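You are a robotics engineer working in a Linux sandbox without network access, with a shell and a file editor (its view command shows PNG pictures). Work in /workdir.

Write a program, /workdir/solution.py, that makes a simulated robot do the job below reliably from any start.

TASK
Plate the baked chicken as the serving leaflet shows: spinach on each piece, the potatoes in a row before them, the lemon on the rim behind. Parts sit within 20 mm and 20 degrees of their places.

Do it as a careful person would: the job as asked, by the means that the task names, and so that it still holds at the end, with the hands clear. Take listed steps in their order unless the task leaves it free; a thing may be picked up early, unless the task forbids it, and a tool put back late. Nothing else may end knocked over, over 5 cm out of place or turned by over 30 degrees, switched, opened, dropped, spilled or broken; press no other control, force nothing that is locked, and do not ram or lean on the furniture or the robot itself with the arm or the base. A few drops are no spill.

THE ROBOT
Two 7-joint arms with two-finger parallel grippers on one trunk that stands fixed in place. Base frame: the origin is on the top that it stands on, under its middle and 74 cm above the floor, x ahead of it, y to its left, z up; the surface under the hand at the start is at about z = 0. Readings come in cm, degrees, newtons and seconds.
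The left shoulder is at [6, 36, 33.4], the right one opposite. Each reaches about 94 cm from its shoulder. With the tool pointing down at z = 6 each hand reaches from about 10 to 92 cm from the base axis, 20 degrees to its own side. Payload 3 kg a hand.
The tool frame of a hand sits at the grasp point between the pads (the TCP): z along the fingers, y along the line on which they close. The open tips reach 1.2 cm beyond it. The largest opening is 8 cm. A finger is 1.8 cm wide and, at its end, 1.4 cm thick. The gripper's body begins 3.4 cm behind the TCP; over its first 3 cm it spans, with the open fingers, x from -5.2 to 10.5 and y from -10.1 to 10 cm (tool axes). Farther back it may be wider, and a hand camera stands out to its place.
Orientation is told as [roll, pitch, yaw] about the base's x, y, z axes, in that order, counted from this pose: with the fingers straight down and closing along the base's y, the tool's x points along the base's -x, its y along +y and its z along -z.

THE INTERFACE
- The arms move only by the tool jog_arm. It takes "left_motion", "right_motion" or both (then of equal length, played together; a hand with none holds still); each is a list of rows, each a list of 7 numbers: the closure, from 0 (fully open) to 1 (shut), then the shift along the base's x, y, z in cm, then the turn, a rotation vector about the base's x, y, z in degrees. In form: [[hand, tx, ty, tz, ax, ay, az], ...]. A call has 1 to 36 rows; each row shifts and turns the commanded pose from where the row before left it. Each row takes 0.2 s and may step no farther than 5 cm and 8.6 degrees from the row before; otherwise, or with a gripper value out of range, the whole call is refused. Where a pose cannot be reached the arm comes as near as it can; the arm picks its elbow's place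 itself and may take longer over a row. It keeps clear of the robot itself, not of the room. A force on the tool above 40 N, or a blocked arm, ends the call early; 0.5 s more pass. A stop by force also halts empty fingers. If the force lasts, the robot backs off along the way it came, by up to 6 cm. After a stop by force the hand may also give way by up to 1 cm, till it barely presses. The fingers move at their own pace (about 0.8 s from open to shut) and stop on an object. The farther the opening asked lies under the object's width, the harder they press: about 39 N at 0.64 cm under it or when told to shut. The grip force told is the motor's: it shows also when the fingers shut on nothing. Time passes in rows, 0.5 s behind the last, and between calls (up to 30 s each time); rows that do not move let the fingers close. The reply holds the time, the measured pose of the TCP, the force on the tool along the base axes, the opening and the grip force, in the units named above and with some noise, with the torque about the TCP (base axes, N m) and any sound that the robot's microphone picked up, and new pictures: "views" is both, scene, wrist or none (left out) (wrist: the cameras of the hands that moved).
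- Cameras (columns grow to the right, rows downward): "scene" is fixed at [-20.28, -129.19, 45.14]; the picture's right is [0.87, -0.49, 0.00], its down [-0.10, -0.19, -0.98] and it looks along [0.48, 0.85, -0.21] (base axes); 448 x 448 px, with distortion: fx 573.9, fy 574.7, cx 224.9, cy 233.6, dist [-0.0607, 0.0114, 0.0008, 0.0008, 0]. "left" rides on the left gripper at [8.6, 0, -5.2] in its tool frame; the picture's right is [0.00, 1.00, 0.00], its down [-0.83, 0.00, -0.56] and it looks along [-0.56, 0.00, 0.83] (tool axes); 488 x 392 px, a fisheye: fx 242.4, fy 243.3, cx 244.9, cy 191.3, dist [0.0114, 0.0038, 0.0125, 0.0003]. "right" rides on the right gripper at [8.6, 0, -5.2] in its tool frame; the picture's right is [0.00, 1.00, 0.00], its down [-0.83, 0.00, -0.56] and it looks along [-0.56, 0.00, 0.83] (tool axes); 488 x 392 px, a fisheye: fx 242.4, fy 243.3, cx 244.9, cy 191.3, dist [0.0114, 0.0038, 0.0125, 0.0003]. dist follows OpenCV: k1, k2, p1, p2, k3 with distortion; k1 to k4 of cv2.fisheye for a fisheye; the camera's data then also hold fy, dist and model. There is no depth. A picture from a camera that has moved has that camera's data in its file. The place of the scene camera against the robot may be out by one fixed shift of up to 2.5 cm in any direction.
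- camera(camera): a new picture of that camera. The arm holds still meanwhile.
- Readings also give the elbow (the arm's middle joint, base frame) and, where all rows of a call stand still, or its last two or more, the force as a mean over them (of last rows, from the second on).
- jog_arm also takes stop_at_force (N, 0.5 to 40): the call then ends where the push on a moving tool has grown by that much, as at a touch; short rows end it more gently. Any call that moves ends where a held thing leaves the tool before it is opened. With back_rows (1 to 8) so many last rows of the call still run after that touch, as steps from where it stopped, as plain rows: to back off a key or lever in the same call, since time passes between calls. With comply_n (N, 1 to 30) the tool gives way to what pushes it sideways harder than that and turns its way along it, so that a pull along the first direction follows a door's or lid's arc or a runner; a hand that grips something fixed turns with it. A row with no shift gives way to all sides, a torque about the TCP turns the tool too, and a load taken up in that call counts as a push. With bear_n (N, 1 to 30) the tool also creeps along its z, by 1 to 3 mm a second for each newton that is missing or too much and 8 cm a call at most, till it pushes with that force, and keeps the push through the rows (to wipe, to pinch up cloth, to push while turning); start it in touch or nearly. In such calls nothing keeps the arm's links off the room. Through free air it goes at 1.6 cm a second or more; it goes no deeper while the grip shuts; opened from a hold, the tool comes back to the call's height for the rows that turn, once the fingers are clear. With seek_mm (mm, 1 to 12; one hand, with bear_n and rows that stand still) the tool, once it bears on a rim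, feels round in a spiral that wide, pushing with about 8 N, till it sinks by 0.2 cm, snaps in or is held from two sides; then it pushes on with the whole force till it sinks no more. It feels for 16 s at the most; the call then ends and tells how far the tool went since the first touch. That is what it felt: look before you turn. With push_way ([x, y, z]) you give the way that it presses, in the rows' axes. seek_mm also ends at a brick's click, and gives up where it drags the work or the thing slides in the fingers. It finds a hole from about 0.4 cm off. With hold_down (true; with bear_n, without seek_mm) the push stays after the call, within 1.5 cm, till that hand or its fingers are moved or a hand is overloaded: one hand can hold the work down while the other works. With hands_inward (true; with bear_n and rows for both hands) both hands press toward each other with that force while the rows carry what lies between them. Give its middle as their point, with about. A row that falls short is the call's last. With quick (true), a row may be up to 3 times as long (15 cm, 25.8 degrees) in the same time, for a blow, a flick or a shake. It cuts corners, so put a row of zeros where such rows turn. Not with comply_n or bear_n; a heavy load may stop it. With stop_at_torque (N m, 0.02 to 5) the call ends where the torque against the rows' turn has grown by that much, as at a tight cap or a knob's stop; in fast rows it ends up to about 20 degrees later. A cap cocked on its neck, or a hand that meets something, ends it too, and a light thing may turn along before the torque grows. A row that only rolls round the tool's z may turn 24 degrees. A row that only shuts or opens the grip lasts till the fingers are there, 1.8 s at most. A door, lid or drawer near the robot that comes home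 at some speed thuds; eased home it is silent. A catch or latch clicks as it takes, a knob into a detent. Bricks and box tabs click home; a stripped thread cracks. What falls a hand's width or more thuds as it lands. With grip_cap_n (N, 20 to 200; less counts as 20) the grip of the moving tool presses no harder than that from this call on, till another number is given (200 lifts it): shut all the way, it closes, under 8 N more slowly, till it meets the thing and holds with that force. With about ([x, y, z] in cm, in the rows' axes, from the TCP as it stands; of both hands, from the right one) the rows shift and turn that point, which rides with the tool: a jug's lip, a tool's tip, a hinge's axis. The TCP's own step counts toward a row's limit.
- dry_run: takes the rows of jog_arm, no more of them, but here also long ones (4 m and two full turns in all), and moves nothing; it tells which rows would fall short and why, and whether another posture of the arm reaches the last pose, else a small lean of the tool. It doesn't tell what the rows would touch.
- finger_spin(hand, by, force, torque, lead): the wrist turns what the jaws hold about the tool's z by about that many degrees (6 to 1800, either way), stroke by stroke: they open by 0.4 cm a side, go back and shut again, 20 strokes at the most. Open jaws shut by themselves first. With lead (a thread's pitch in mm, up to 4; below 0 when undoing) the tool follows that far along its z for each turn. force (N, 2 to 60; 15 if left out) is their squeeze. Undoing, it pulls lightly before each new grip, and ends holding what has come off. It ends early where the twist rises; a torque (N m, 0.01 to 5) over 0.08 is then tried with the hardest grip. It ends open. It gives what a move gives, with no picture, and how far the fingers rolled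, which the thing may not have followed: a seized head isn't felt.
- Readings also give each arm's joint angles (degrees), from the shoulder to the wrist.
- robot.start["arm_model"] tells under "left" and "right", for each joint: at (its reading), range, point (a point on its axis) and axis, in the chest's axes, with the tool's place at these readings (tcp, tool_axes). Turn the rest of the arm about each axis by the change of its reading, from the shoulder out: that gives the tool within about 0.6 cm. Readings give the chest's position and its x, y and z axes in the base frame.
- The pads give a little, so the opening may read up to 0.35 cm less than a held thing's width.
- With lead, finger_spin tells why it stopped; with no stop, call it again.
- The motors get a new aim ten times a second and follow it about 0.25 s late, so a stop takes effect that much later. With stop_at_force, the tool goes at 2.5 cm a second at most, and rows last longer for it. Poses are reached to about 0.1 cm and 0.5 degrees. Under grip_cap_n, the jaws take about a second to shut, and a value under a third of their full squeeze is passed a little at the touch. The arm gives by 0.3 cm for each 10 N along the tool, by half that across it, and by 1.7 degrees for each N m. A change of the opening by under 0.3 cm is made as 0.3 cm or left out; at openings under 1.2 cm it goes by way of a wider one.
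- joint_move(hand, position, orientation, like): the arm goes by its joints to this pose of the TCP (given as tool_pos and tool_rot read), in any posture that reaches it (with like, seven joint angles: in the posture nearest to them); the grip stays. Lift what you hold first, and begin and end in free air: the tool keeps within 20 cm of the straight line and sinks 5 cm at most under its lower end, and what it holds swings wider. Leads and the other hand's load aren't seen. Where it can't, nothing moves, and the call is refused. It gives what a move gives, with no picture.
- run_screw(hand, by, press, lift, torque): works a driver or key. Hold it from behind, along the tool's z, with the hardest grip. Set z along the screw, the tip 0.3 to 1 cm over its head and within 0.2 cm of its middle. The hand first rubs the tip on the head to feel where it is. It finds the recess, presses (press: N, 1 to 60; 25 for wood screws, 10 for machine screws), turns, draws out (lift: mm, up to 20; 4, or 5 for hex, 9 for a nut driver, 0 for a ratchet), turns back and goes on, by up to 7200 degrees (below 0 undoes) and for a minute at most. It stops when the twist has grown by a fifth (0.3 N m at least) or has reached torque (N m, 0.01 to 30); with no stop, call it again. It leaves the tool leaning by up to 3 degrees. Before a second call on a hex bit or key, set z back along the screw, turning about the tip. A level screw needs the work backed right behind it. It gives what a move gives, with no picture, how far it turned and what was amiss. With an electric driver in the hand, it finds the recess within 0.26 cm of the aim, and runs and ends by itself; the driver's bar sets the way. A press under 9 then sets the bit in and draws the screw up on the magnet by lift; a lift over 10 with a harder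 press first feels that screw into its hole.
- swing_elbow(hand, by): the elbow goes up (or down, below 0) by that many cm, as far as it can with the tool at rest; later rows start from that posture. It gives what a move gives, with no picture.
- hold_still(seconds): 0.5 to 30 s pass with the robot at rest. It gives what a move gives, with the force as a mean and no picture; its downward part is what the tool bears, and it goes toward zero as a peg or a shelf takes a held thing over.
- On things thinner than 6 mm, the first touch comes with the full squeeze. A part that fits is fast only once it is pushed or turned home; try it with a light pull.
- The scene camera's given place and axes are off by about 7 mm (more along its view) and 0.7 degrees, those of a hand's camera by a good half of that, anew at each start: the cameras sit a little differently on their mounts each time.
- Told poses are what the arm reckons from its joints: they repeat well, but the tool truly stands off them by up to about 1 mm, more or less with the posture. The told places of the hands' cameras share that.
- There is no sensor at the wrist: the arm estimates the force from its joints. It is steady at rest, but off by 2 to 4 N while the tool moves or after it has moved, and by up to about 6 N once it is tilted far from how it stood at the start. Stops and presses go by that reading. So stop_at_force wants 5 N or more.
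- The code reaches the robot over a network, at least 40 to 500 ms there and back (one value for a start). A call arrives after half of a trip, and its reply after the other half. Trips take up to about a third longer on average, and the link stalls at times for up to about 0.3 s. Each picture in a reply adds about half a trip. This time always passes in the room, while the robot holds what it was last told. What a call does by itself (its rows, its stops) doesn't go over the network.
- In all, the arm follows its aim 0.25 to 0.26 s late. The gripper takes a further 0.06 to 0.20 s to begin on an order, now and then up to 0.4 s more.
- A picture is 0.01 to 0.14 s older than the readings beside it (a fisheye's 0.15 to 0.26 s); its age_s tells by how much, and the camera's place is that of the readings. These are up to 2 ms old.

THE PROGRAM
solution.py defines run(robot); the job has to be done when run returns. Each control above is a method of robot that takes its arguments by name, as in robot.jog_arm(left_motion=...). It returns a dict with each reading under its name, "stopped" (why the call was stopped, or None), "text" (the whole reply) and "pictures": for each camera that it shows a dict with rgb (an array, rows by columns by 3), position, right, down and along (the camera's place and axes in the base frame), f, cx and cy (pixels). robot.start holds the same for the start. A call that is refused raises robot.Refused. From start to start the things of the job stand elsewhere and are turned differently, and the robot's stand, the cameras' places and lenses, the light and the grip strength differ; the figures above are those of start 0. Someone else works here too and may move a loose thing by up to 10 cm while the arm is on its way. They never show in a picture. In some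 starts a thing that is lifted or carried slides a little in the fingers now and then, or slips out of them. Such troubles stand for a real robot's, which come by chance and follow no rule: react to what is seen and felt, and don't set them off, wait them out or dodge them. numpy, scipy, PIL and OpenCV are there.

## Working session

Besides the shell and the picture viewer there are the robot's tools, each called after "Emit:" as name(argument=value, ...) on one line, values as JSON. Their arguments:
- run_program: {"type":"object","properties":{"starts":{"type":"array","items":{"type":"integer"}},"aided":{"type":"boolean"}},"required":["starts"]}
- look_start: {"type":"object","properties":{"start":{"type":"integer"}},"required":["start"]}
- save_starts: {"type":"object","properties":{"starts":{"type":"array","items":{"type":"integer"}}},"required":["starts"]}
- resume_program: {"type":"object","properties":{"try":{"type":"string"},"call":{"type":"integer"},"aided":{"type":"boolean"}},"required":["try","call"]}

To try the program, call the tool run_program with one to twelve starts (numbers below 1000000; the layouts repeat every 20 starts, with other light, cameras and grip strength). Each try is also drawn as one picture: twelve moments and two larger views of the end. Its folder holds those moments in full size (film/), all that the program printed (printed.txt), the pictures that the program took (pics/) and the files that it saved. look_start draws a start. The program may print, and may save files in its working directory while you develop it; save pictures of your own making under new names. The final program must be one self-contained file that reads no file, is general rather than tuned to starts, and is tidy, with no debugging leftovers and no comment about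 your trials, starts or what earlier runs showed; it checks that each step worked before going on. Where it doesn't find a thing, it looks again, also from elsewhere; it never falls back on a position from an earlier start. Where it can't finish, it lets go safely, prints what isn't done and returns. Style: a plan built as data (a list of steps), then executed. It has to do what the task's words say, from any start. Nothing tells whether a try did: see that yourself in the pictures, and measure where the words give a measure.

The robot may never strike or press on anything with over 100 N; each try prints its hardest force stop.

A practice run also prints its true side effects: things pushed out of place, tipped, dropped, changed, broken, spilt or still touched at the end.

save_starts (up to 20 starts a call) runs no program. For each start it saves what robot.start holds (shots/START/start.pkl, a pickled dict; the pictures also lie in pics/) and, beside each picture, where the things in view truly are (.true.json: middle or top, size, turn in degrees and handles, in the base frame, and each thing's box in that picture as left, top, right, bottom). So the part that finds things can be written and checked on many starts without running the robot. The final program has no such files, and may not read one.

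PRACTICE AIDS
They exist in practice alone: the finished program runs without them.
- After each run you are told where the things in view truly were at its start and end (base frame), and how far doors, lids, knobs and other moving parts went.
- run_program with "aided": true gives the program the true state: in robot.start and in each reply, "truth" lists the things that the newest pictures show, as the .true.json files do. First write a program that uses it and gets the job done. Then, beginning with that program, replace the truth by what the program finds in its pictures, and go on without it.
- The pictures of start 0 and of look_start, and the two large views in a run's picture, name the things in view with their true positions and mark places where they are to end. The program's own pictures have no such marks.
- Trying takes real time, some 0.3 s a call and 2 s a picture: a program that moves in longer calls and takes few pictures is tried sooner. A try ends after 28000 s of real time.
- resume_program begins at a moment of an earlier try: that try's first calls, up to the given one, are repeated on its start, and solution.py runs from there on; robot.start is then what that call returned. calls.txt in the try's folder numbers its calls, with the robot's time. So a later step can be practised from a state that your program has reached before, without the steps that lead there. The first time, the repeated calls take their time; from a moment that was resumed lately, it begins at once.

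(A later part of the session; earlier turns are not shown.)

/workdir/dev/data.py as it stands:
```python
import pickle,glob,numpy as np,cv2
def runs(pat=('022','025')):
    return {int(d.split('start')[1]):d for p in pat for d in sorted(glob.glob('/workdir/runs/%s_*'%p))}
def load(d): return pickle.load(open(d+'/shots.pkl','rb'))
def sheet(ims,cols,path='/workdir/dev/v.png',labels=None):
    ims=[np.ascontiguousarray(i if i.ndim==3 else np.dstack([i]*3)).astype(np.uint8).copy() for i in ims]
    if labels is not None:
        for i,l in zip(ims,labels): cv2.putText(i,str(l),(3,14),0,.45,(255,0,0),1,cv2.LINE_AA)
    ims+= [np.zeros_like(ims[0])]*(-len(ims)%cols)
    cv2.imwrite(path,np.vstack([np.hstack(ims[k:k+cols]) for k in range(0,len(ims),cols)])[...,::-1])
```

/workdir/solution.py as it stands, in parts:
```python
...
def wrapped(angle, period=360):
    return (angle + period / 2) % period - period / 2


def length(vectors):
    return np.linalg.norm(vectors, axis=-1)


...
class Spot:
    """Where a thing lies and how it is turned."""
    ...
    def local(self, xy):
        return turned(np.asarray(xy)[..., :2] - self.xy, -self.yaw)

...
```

Emit:
run_program(starts=[123,125,127,128,129,130,131,132,133,142,144,146])

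```text
start 123: the program ran to its end; ended at 460 s after 257 calls; force stops 0; side effects: none; picture: runs/063_start123/film.png
truly, at the start (base frame, cm): flowered serving plate middle [28.0, -6.6, 1.1], turned -85.0 degrees; baked chicken piece middle [25.6, 26.6, 1.7], turned 24.0 degrees; creamed spinach clump middle [36.8, 25.3, 1.3], turned -113.0 degrees; baked chicken piece middle [27.3, 17.3, 1.7], turned 7.0 degrees; creamed spinach clump middle [41.3, 15.1, 1.3], turned -102.0 degrees; roast potato middle [23.5, -34.6, 1.7], turned -72.0 degrees; roast potato middle [28.1, -40.5, 1.7], turned -32.0 degrees; roast potato middle [28.6, -33.5, 1.7], turned 99.0 degrees; lemon wedge middle [38.2, -29.5, 1.3], turned -54.0 degrees; serving leaflet middle [57.9, -7.6, 13.3], turned -91.0 degrees; small foil-lined pan middle [32.3, 21.5, 1.8], turned -90.0 degrees; steel tray middle [31.2, -35.7, 0.6], turned -72.0 degrees
truly, at the end (base frame, cm): flowered serving plate middle [28.0, -6.6, 1.1], turned -85.0 degrees; baked chicken piece middle [31.1, -9.8, 2.0], turned 6.0 degrees; creamed spinach clump middle [31.0, -10.1, 4.2], turned -107.0 degrees; baked chicken piece middle [30.4, -2.9, 2.0], turned 4.0 degrees; creamed spinach clump middle [30.3, -2.8, 4.2], turned -97.0 degrees; roast potato middle [23.1, -7.2, 1.9], turned 9.0 degrees; roast potato middle [24.0, -3.3, 1.9], turned -177.0 degrees; roast potato middle [24.5, -10.5, 1.9], turned 98.0 degrees; lemon wedge middle [38.3, -5.5, 2.9], turned -84.0 degrees
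The dish is plated.

start 125: the program ran to its end; ended at 465 s after 258 calls; force stops 0; side effects: none; picture: runs/063_start125/film.png
truly, at the start (base frame, cm): flowered serving plate middle [28.2, -2.4, 1.1], turned -92.0 degrees; baked chicken piece middle [27.3, 30.7, 1.7], turned -7.0 degrees; creamed spinach clump middle [35.4, 33.9, 1.3], turned 0.0 degrees; baked chicken piece middle [29.1, 22.1, 1.7], turned -143.0 degrees; creamed spinach clump middle [40.8, 22.8, 1.3], turned -106.0 degrees; roast potato middle [24.7, -26.4, 1.7], turned -86.0 degrees; roast potato middle [27.7, -33.2, 1.7], turned -46.0 degrees; roast potato middle [31.8, -26.4, 1.7], turned -6.0 degrees; lemon wedge middle [41.0, -33.7, 1.3], turned 94.0 degrees; serving leaflet middle [58.2, -2.2, 13.3], turned -90.0 degrees; small foil-lined pan middle [32.3, 26.5, 1.8], turned -90.0 degrees; steel tray middle [32.0, -29.4, 0.6], turned -86.0 degrees
truly, at the end (base frame, cm): flowered serving plate middle [28.2, -2.4, 1.1], turned -92.0 degrees; baked chicken piece middle [30.8, -5.9, 2.0], turned 0.0 degrees; creamed spinach clump middle [30.9, -5.5, 4.2], turned -2.0 degrees; baked chicken piece middle [31.2, 1.0, 2.0], turned -5.0 degrees; creamed spinach clump middle [30.9, 0.7, 4.2], turned -108.0 degrees; roast potato middle [24.5, 1.4, 1.9], turned 93.0 degrees; roast potato middle [24.3, -6.1, 1.9], turned 86.0 degrees; roast potato middle [23.2, -2.2, 1.9], turned 83.0 degrees; lemon wedge middle [38.5, -2.8, 2.9], turned -92.0 degrees
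The dish is plated.

start 127: the program ran to its end; ended at 531 s after 257 calls; force stops 0; side effects: none; picture: runs/063_start127/film.png
truly, at the start (base frame, cm): flowered serving plate middle [32.8, -7.3, 1.1], turned -81.0 degrees; baked chicken piece middle [32.4, 24.8, 1.7], turned -7.0 degrees; creamed spinach clump middle [47.3, 26.9, 1.3], turned 30.0 degrees; baked chicken piece middle [32.3, 17.3, 1.7], turned 7.0 degrees; creamed spinach clump middle [44.8, 14.5, 1.3], turned 145.0 degrees; roast potato middle [29.3, -31.6, 1.7], turned -90.0 degrees; roast potato middle [31.9, -38.6, 1.7], turned -50.0 degrees; roast potato middle [36.3, -32.1, 1.7], turned -10.0 degrees; lemon wedge middle [45.0, -36.2, 1.3], turned -54.0 degrees; serving leaflet middle [63.2, -5.4, 13.3], turned -89.0 degrees; steel tray middle [36.3, -35.1, 0.6], turned -90.0 degrees; small foil-lined pan middle [37.3, 21.5, 1.8], turned -90.0 degrees
truly, at the end (base frame, cm): flowered serving plate middle [32.8, -7.3, 1.1], turned -81.0 degrees; baked chicken piece middle [36.0, -10.3, 2.0], turned 9.0 degrees; creamed spinach clump middle [36.0, -10.4, 4.2], turned 39.0 degrees; baked chicken piece middle [34.9, -3.6, 2.0], turned 9.0 degrees; creamed spinach clump middle [34.8, -3.5, 4.2], turned 154.0 degrees; roast potato middle [28.6, -4.5, 1.9], turned 100.0 degrees; roast potato middle [29.9, -11.5, 1.9], turned -81.0 degrees; roast potato middle [27.6, -8.0, 1.9], turned 5.0 degrees; lemon wedge middle [42.8, -5.6, 2.9], turned -80.0 degrees
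The dish is plated.

start 128: the program ran to its end; ended at 490 s after 268 calls; force stops 0; side effects: none; picture: runs/063_start128/film.png
truly, at the start (base frame, cm): flowered serving plate middle [34.2, -0.6, 1.1], turned -91.0 degrees; baked chicken piece middle [32.3, 30.7, 1.7], turned -7.0 degrees; creamed spinach clump middle [43.5, 30.5, 1.3], turned -90.0 degrees; baked chicken piece middle [32.3, 22.3, 1.7], turned 7.0 degrees; creamed spinach clump middle [47.9, 19.6, 1.3], turned 112.0 degrees; roast potato middle [30.5, -24.2, 1.7], turned -90.0 degrees; roast potato middle [31.2, -31.4, 1.7], turned 133.0 degrees; roast potato middle [36.3, -26.0, 1.7], turned 12.0 degrees; lemon wedge middle [41.3, -30.2, 1.3], turned 98.0 degrees; serving leaflet middle [63.1, -0.3, 13.3], turned -89.0 degrees; small foil-lined pan middle [37.3, 26.5, 1.8], turned -90.0 degrees; steel tray middle [37.5, -27.7, 0.6], turned -90.0 degrees
truly, at the end (base frame, cm): flowered serving plate middle [34.2, -0.6, 1.1], turned -91.0 degrees; baked chicken piece middle [36.7, -4.0, 2.0], turned 4.0 degrees; creamed spinach clump middle [36.6, -4.1, 4.1], turned -91.0 degrees; baked chicken piece middle [37.0, 2.8, 2.0], turned -1.0 degrees; creamed spinach clump middle [36.9, 2.9, 4.2], turned 112.0 degrees; roast potato middle [30.3, -4.5, 1.9], turned -86.0 degrees; roast potato middle [30.6, 3.1, 1.9], turned -93.0 degrees; roast potato middle [29.0, -0.5, 1.9], turned 7.0 degrees; lemon wedge middle [44.5, -1.0, 2.9], turned -91.0 degrees
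The dish is plated.

start 129: the program ran to its end; ended at 586 s after 293 calls; force stops 0; side effects: none; picture: runs/063_start129/film.png
truly, at the start (base frame, cm): flowered serving plate middle [30.8, -8.5, 1.1], turned -88.0 degrees; baked chicken piece middle [27.3, 25.7, 1.7], turned -7.0 degrees; creamed spinach clump middle [35.8, 28.2, 1.3], turned 146.0 degrees; baked chicken piece middle [27.3, 17.3, 1.7], turned 7.0 degrees; creamed spinach clump middle [37.9, 16.2, 1.3], turned 97.0 degrees; roast potato middle [24.7, -29.2, 1.7], turned -91.0 degrees; roast potato middle [27.1, -36.2, 1.7], turned -51.0 degrees; roast potato middle [30.4, -27.8, 1.7], turned -31.0 degrees; lemon wedge middle [40.3, -27.8, 1.3], turned -80.0 degrees; serving leaflet middle [57.8, -6.8, 13.3], turned -90.0 degrees; steel tray middle [31.6, -32.8, 0.6], turned -91.0 degrees; small foil-lined pan middle [32.3, 21.5, 1.8], turned -90.0 degrees
truly, at the end (base frame, cm): flowered serving plate middle [30.8, -8.5, 1.1], turned -88.0 degrees; baked chicken piece middle [33.6, -11.8, 2.0], turned 7.0 degrees; creamed spinach clump middle [33.5, -11.7, 4.2], turned 152.0 degrees; baked chicken piece middle [33.5, -5.0, 2.0], turned 2.0 degrees; creamed spinach clump middle [33.2, -4.8, 4.2], turned 93.0 degrees; roast potato middle [27.1, -5.0, 1.9], turned 87.0 degrees; roast potato middle [25.8, -8.5, 1.9], turned 6.0 degrees; roast potato middle [27.4, -12.2, 1.9], turned -92.0 degrees; lemon wedge middle [41.0, -7.9, 2.9], turned -86.0 degrees
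The dish is plated.

start 130: the program ran to its end; ended at 478 s after 276 calls; force stops 0; side effects: none; picture: runs/063_start130/film.png
truly, at the start (base frame, cm): flowered serving plate middle [28.6, 4.0, 1.1], turned -88.0 degrees; baked chicken piece middle [26.8, 33.9, 1.7], turned 179.0 degrees; creamed spinach clump middle [39.2, 31.7, 1.3], turned -102.0 degrees; baked chicken piece middle [27.3, 27.3, 1.7], turned 7.0 degrees; creamed spinach clump middle [36.2, 26.5, 1.3], turned 87.0 degrees; roast potato middle [24.8, -21.8, 1.7], turned -87.0 degrees; roast potato middle [26.1, -27.0, 1.7], turned -170.0 degrees; roast potato middle [31.8, -21.9, 1.7], turned -7.0 degrees; lemon wedge middle [40.7, -23.0, 1.3], turned -124.0 degrees; serving leaflet middle [57.3, 3.0, 13.3], turned -90.0 degrees; small foil-lined pan middle [32.3, 31.5, 1.8], turned -90.0 degrees; steel tray middle [32.0, -24.9, 0.6], turned -87.0 degrees
truly, at the end (base frame, cm): flowered serving plate middle [28.6, 4.0, 1.1], turned -88.0 degrees; baked chicken piece middle [31.6, 0.6, 2.0], turned 1.0 degrees; creamed spinach clump middle [31.1, 7.2, 4.2], turned -101.0 degrees; baked chicken piece middle [31.2, 7.5, 2.0], turned 2.0 degrees; creamed spinach clump middle [31.5, 0.4, 4.2], turned 89.0 degrees; roast potato middle [24.8, 7.6, 1.9], turned 0.0 degrees; roast potato middle [24.9, 0.3, 1.9], turned 4.0 degrees; roast potato middle [23.6, 3.9, 1.9], turned 0.0 degrees; lemon wedge middle [38.8, 4.4, 2.9], turned -87.0 degrees
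The dish is plated.

start 131: the program ran to its end; ended at 498 s after 261 calls; force stops 0; side effects: none; picture: runs/063_start131/film.png
truly, at the start (base frame, cm): flowered serving plate middle [35.7, -8.6, 1.1], turned -90.0 degrees; baked chicken piece middle [32.3, 25.7, 1.7], turned -7.0 degrees; creamed spinach clump middle [43.0, 27.4, 1.3], turned 38.0 degrees; baked chicken piece middle [32.3, 17.3, 1.7], turned 7.0 degrees; creamed spinach clump middle [41.0, 13.7, 1.3], turned -110.0 degrees; roast potato middle [28.0, -29.0, 1.7], turned 103.0 degrees; roast potato middle [31.9, -36.5, 1.7], turned -50.0 degrees; roast potato middle [36.3, -28.5, 1.7], turned -104.0 degrees; lemon wedge middle [43.2, -31.3, 1.3], turned 164.0 degrees; steel tray middle [36.4, -33.0, 0.6], turned -90.0 degrees; serving leaflet middle [63.1, -8.3, 13.3], turned -91.0 degrees; small foil-lined pan middle [37.3, 21.5, 1.8], turned -90.0 degrees
truly, at the end (base frame, cm): flowered serving plate middle [35.7, -8.6, 1.1], turned -90.0 degrees; baked chicken piece middle [38.3, -12.0, 2.0], turned 2.0 degrees; creamed spinach clump middle [38.1, -11.6, 4.1], turned 39.0 degrees; baked chicken piece middle [38.8, -5.2, 2.1], turned -1.0 degrees; creamed spinach clump middle [38.5, -5.1, 4.2], turned -109.0 degrees; roast potato middle [31.7, -4.7, 1.9], turned -81.0 degrees; roast potato middle [31.8, -12.3, 1.9], turned -89.0 degrees; roast potato middle [30.5, -8.5, 1.9], turned -93.0 degrees; lemon wedge middle [46.1, -8.6, 2.9], turned -90.0 degrees
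The dish is plated.

start 132: the program ran to its end; ended at 537 s after 304 calls; force stops 0; side effects: none; picture: runs/063_start132/film.png
truly, at the start (base frame, cm): flowered serving plate middle [34.4, 6.3, 1.1], turned -90.0 degrees; baked chicken piece middle [32.3, 40.7, 1.7], turned -7.0 degrees; creamed spinach clump middle [43.7, 29.2, 1.3], turned 27.0 degrees; baked chicken piece middle [32.3, 32.3, 1.7], turned 7.0 degrees; creamed spinach clump middle [45.9, 48.6, 0.9], turned 69.0 degrees; roast potato middle [30.7, -14.1, 1.7], turned -95.0 degrees; roast potato middle [32.6, -21.3, 1.7], turned -55.0 degrees; roast potato middle [39.0, -13.5, 1.7], turned 167.0 degrees; lemon wedge middle [44.7, -24.0, 1.3], turned 127.0 degrees; serving leaflet middle [63.2, 5.5, 13.3], turned -90.0 degrees; small foil-lined pan middle [37.3, 36.5, 1.8], turned -90.0 degrees; steel tray middle [37.4, -18.1, 0.6], turned -95.0 degrees
truly, at the end (base frame, cm): flowered serving plate middle [34.4, 6.3, 1.1], turned -90.0 degrees; baked chicken piece middle [37.2, 9.7, 2.0], turned 2.0 degrees; creamed spinach clump middle [36.9, 3.2, 4.2], turned 30.0 degrees; baked chicken piece middle [37.1, 2.9, 2.0], turned 2.0 degrees; creamed spinach clump middle [36.8, 9.5, 4.2], turned 69.0 degrees; roast potato middle [30.5, 2.4, 1.9], turned -98.0 degrees; roast potato middle [30.5, 10.0, 1.9], turned -90.0 degrees; roast potato middle [29.2, 6.2, 1.9], turned -171.0 degrees; lemon wedge middle [44.7, 6.2, 2.9], turned -90.0 degrees
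The dish is plated.

start 133: the program ran to its end; ended at 532 s after 285 calls; force stops 0; side effects: none; picture: runs/063_start133/film.png
truly, at the start (base frame, cm): flowered serving plate middle [34.8, 7.0, 1.1], turned -84.0 degrees; baked chicken piece middle [32.3, 40.7, 1.7], turned -7.0 degrees; creamed spinach clump middle [48.2, 39.6, 1.3], turned -126.0 degrees; baked chicken piece middle [32.3, 32.3, 1.7], turned 7.0 degrees; creamed spinach clump middle [43.9, 30.1, 1.3], turned 56.0 degrees; roast potato middle [30.3, -14.5, 1.7], turned -90.0 degrees; roast potato middle [32.8, -21.5, 1.7], turned -50.0 degrees; roast potato middle [37.3, -15.0, 1.7], turned -10.0 degrees; lemon wedge middle [45.5, -13.6, 1.3], turned 63.0 degrees; serving leaflet middle [63.1, 6.7, 13.3], turned -90.0 degrees; small foil-lined pan middle [37.3, 36.5, 1.8], turned -90.0 degrees; steel tray middle [37.3, -18.0, 0.6], turned -90.0 degrees
truly, at the end (base frame, cm): flowered serving plate middle [34.8, 7.0, 1.1], turned -84.0 degrees; baked chicken piece middle [37.0, 10.6, 2.0], turned 5.0 degrees; creamed spinach clump middle [36.9, 10.3, 4.1], turned -120.0 degrees; baked chicken piece middle [37.9, 3.8, 2.0], turned 7.0 degrees; creamed spinach clump middle [37.8, 3.9, 4.2], turned 61.0 degrees; roast potato middle [30.6, 10.3, 1.9], turned -84.0 degrees; roast potato middle [31.3, 2.9, 1.9], turned -89.0 degrees; roast potato middle [29.8, 6.6, 1.9], turned 1.0 degrees; lemon wedge middle [44.8, 8.2, 2.9], turned -85.0 degrees
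The dish is plated.

start 142: the program ran to its end; ended at 434 s after 258 calls; force stops 0; side effects: none; picture: runs/063_start142/film.png
truly, at the start (base frame, cm): flowered serving plate middle [30.5, 1.8, 1.1], turned -89.0 degrees; baked chicken piece middle [27.3, 35.7, 1.7], turned -7.0 degrees; creamed spinach clump middle [36.6, 39.3, 1.3], turned -50.0 degrees; baked chicken piece middle [27.3, 27.3, 1.7], turned 7.0 degrees; creamed spinach clump middle [40.0, 24.3, 1.3], turned 106.0 degrees; roast potato middle [24.3, -21.7, 1.7], turned -84.0 degrees; roast potato middle [31.0, -20.6, 1.7], turned 169.0 degrees; lemon wedge middle [40.7, -20.1, 1.3], turned 112.0 degrees; serving leaflet middle [57.3, 3.0, 13.3], turned -90.0 degrees; steel tray middle [31.7, -24.4, 0.6], turned -84.0 degrees; small foil-lined pan middle [32.3, 31.5, 1.8], turned -90.0 degrees
truly, at the end (base frame, cm): flowered serving plate middle [30.5, 1.8, 1.1], turned -89.0 degrees; baked chicken piece middle [33.1, -1.5, 2.0], turned 6.0 degrees; creamed spinach clump middle [33.2, -1.4, 4.1], turned -49.0 degrees; baked chicken piece middle [33.2, 5.3, 2.0], turned 1.0 degrees; creamed spinach clump middle [33.2, 5.3, 4.2], turned 108.0 degrees; roast potato middle [26.6, -1.9, 1.9], turned 91.0 degrees; roast potato middle [26.8, 5.3, 1.9], turned 88.0 degrees; roast potato middle [25.4, 1.8, 1.9], turned -180.0 degrees; lemon wedge middle [40.7, 2.1, 2.9], turned -89.0 degrees
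truly, parts that move: brown pizza box left side turns from 90 (shut) to 0 (open) degrees: 0 at the start, 0 to 0 on the way, 0 at the end
The dish is plated.

start 144: the program ran to its end; ended at 515 s after 303 calls; force stops 0; side effects: none; picture: runs/063_start144/film.png
truly, at the start (base frame, cm): flowered serving plate middle [31.5, -2.3, 1.1], turned -91.0 degrees; baked chicken piece middle [27.0, 30.5, 1.7], turned -7.0 degrees; creamed spinach clump middle [42.1, 30.8, 1.3], turned -41.0 degrees; baked chicken piece middle [27.0, 22.1, 1.7], turned 7.0 degrees; creamed spinach clump middle [42.1, 19.8, 1.3], turned 7.0 degrees; roast potato middle [22.8, -28.6, 1.7], turned -79.0 degrees; roast potato middle [28.4, -34.9, 1.7], turned -28.0 degrees; roast potato middle [30.1, -27.2, 1.7], turned 12.0 degrees; lemon wedge middle [37.3, -23.1, 1.3], turned 9.0 degrees; serving leaflet middle [57.8, -3.0, 13.3], turned -90.0 degrees; steel tray middle [31.3, -29.9, 0.6], turned -68.0 degrees; small foil-lined pan middle [32.0, 26.4, 1.8], turned -90.0 degrees
truly, at the end (base frame, cm): flowered serving plate middle [31.5, -2.3, 1.1], turned -91.0 degrees; baked chicken piece middle [35.1, -5.8, 2.1], turned -1.0 degrees; creamed spinach clump middle [34.9, -6.0, 4.3], turned -46.0 degrees; baked chicken piece middle [34.2, 1.0, 2.0], turned -3.0 degrees; creamed spinach clump middle [34.2, 1.3, 4.2], turned 6.0 degrees; roast potato middle [26.5, -2.2, 1.9], turned -5.0 degrees; roast potato middle [28.1, 1.2, 1.9], turned 176.0 degrees; roast potato middle [27.4, -6.1, 1.9], turned -8.0 degrees; lemon wedge middle [41.6, -2.5, 2.9], turned -93.0 degrees
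The dish is plated.

start 146: the program ran to its end; ended at 430 s after 257 calls; force stops 0; side effects: none; picture: runs/063_start146/film.png
truly, at the start (base frame, cm): flowered serving plate middle [30.4, -1.9, 1.1], turned -94.0 degrees; baked chicken piece middle [27.3, 30.7, 1.7], turned -7.0 degrees; creamed spinach clump middle [38.4, 27.7, 1.3], turned -139.0 degrees; baked chicken piece middle [27.3, 22.3, 1.7], turned 7.0 degrees; creamed spinach clump middle [38.3, 19.7, 1.3], turned -41.0 degrees; roast potato middle [26.5, -23.2, 1.7], turned -177.0 degrees; roast potato middle [28.1, -31.3, 1.7], turned -48.0 degrees; roast potato middle [33.3, -22.8, 1.7], turned 118.0 degrees; lemon wedge middle [40.9, -31.5, 1.3], turned 39.0 degrees; serving leaflet middle [58.3, -3.4, 13.3], turned -90.0 degrees; steel tray middle [32.5, -27.7, 0.6], turned -88.0 degrees; small foil-lined pan middle [32.3, 26.5, 1.8], turned -90.0 degrees
truly, at the end (base frame, cm): flowered serving plate middle [30.4, -1.9, 1.1], turned -94.0 degrees; baked chicken piece middle [32.8, -5.6, 2.0], turned -1.0 degrees; creamed spinach clump middle [32.6, -5.7, 4.1], turned -142.0 degrees; baked chicken piece middle [33.4, 1.2, 2.0], turned -6.0 degrees; creamed spinach clump middle [33.6, 1.5, 4.2], turned -44.0 degrees; roast potato middle [26.4, -5.1, 1.9], turned -90.0 degrees; roast potato middle [27.1, 2.0, 1.9], turned 89.0 degrees; roast potato middle [25.5, -1.4, 1.9], turned 80.0 degrees; lemon wedge middle [40.6, -2.4, 2.9], turned -94.0 degrees
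The dish is plated.
```

```bash
cd /workdir && cmp solution.py runs/063_start146/solution.py && python3 - <<'E'
import sys; sys.path.insert(0,'.'); sys.dont_write_bytecode=True
import numpy as np, solution as S
D={123:((28.0,-6.6,-85),[(31.1,-9.8,6),(30.4,-2.9,4)],[(31.0,-10.1),(30.3,-2.8)],[(23.1,-7.2,9),(24.0,-3.3,-177),(24.5,-10.5,98)],(38.3,-5.5,-84)),
125:((28.2,-2.4,-92),[(30.8,-5.9,0),(31.2,1.0,-5)],[(30.9,-5.5),(30.9,.7)],[(24.5,1.4,93),(24.3,-6.1,86),(23.2,-2.2,83)],(38.5,-2.8,-92)),
127:((32.8,-7.3,-81),[(36,-10.3,9),(34.9,-3.6,9)],[(36,-10.4),(34.8,-3.5)],[(28.6,-4.5,100),(29.9,-11.5,-81),(27.6,-8,5)],(42.8,-5.6,-80)),
128:((34.2,-.6,-91),[(36.7,-4,4),(37,2.8,-1)],[(36.6,-4.1),(36.9,2.9)],[(30.3,-4.5,-86),(30.6,3.1,-93),(29,-.5,7)],(44.5,-1,-91)),
129:((30.8,-8.5,-88),[(33.6,-11.8,7),(33.5,-5,2)],[(33.5,-11.7),(33.2,-4.8)],[(27.1,-5,87),(25.8,-8.5,6),(27.4,-12.2,-92)],(41,-7.9,-86)),
130:((28.6,4,-88),[(31.6,.6,1),(31.2,7.5,2)],[(31.1,7.2),(31.5,.4)],[(24.8,7.6,0),(24.9,.3,4),(23.6,3.9,0)],(38.8,4.4,-87)),
131:((35.7,-8.6,-90),[(38.3,-12,2),(38.8,-5.2,-1)],[(38.1,-11.6),(38.5,-5.1)],[(31.7,-4.7,-81),(31.8,-12.3,-89),(30.5,-8.5,-93)],(46.1,-8.6,-90)),
132:((34.4,6.3,-90),[(37.2,9.7,2),(37.1,2.9,2)],[(36.9,3.2),(36.8,9.5)],[(30.5,2.4,-98),(30.5,10,-90),(29.2,6.2,-171)],(44.7,6.2,-90)),
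133:((34.8,7,-84),[(37,10.6,5),(37.9,3.8,7)],[(36.9,10.3),(37.8,3.9)],[(30.6,10.3,-84),(31.3,2.9,-89),(29.8,6.6,1)],(44.8,8.2,-85)),
142:((30.5,1.8,-89),[(33.1,-1.5,6),(33.2,5.3,1)],[(33.2,-1.4),(33.2,5.3)],[(26.6,-1.9,91),(26.8,5.3,88),(25.4,1.8,-180)],(40.7,2.1,-89)),
144:((31.5,-2.3,-91),[(35.1,-5.8,-1),(34.2,1,-3)],[(34.9,-6),(34.2,1.3)],[(26.5,-2.2,-5),(28.1,1.2,176),(27.4,-6.1,-8)],(41.6,-2.5,-93)),
146:((30.4,-1.9,-94),[(32.8,-5.6,-1),(33.4,1.2,-6)],[(32.6,-5.7),(33.6,1.5)],[(26.4,-5.1,-90),(27.1,2,89),(25.5,-1.4,80)],(40.6,-2.4,-94))}
for n,(p,c,s,po,l) in D.items():
    pl=S.Spot(np.array(p[:2]),p[2]+90); G={S.CHICKEN:c,S.SPINACH:s,S.POTATO:po,S.LEMON:[l]}; e=[]
    for st in S.PLAN:
        f=min(G[st.kind],key=lambda f:S.length(pl.local(f[:2])-st.place))
        e.append((S.length(pl.local(f[:2])-st.place),abs(S.wrapped(f[2]-pl.yaw-st.turn,st.kind.repeat)) if len(f)>2 else 0))
    seq=''.join({'jog_arm':'j','camera':'C','dry_run':'D','joint_move':'M'}[l.split()[-1]] for l in open('runs/063_start%d/calls.txt'%n) if l.split()[0].isdigit())
    moves=[[len(x) for x in m.split('C')[1:-1]] for m in seq.split('D')[1:] if 'C' in m]
    print(n,np.max(e,0).round(1),len(moves),[m for m in moves if m[0] not in (7,8)])
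E
```

```text
123 [0.8 4. ] 9 [[10, 2]]
125 [0.6 5. ] 9 [[10, 2]]
127 [0.7 4. ] 9 [[10, 2]]
128 [0.6 8. ] 9 [[9, 2]]
129 [0.6 5. ] 11 [[4, 3], [11, 2, 2], [10, 2]]
130 [0.8 2. ] 10 [[11, 2], [10, 2]]
131 [0.7 9. ] 9 [[12, 2, 2]]
132 [0.5 9. ] 11 [[4, 2], [11, 2], [10, 2]]
133 [0.7 5. ] 11 [[4, 2], [10, 2], [10, 2]]
142 [0.6 5. ] 9 [[10, 2]]
144 [1.2 7. ] 11 [[9, 2], [11, 2], [14, 2, 2], [14, 3, 3]]
146 [0.8 6. ] 9 [[10, 2]]
```

View /workdir/runs/063_start144/film.png

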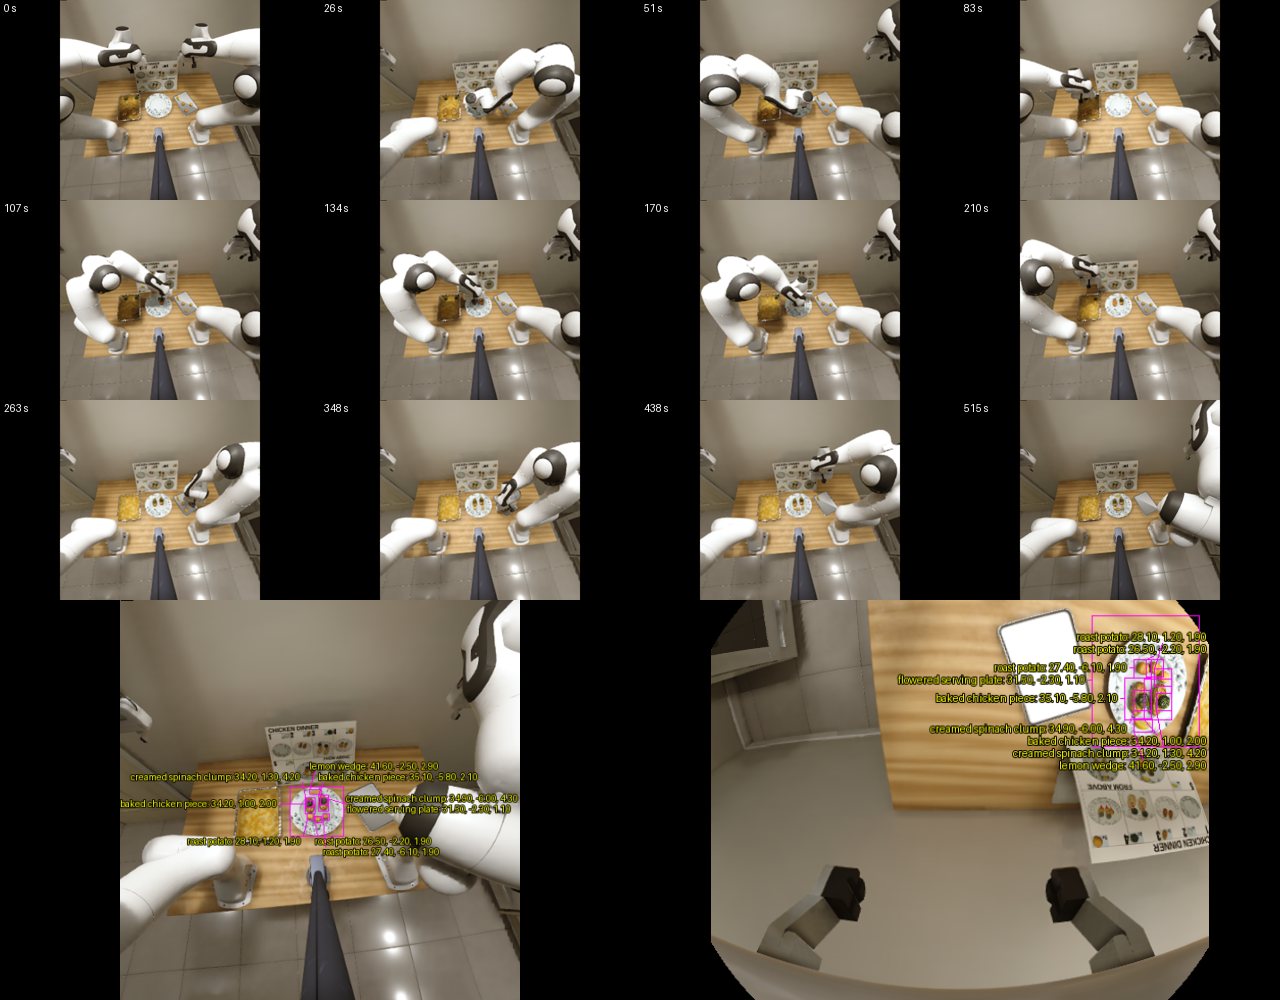

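```bash
cd /workdir && python3 - <<'E'
import sys,glob; sys.path.insert(0,'dev')
from data import *
ims=[];lab=[]
for n in (129,131,144):
    calls=[l.split() for l in open('runs/063_start%d/calls.txt'%n) if l.split()[0].isdigit()]
    fs=[f for f in sorted(glob.glob('runs/063_start%d/pics/*_[lr]*.png'%n)) if not f.split('/')[-1].startswith('000')]
    seq=''.join({'jog_arm':'j','camera':'C','dry_run':'D','joint_move':'M'}[c[-1]] for c in calls)
    parts=seq.split('D'); k=parts[0].count('C')
    for m in parts[1:]:
        g=[len(x) for x in m.split('C')[1:-1]]
        if g and g[0]>10 and len(g)==3:
            for j in range(-1,4): ims.append(cv2.resize(cv2.imread(fs[k+j])[:330,40:450,::-1],(287,231),interpolation=cv2.INTER_AREA)); lab.append('%d #%d'%(n,k+j))
        k+=m.count('C')
sheet(ims,5,labels=lab)
E
```

```text
(no output)
```

View /workdir/dev/v.png

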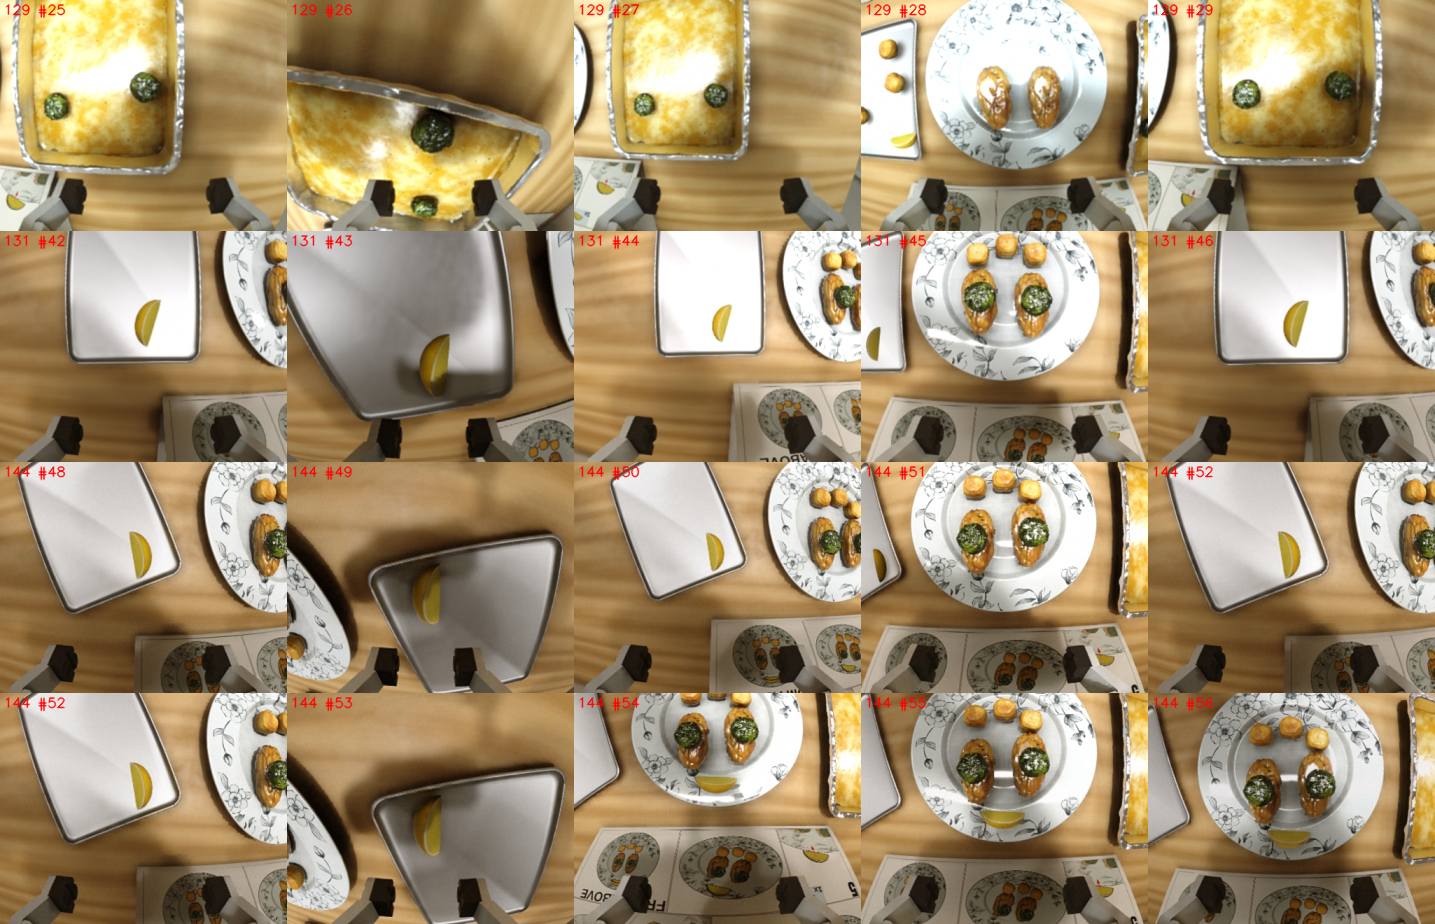

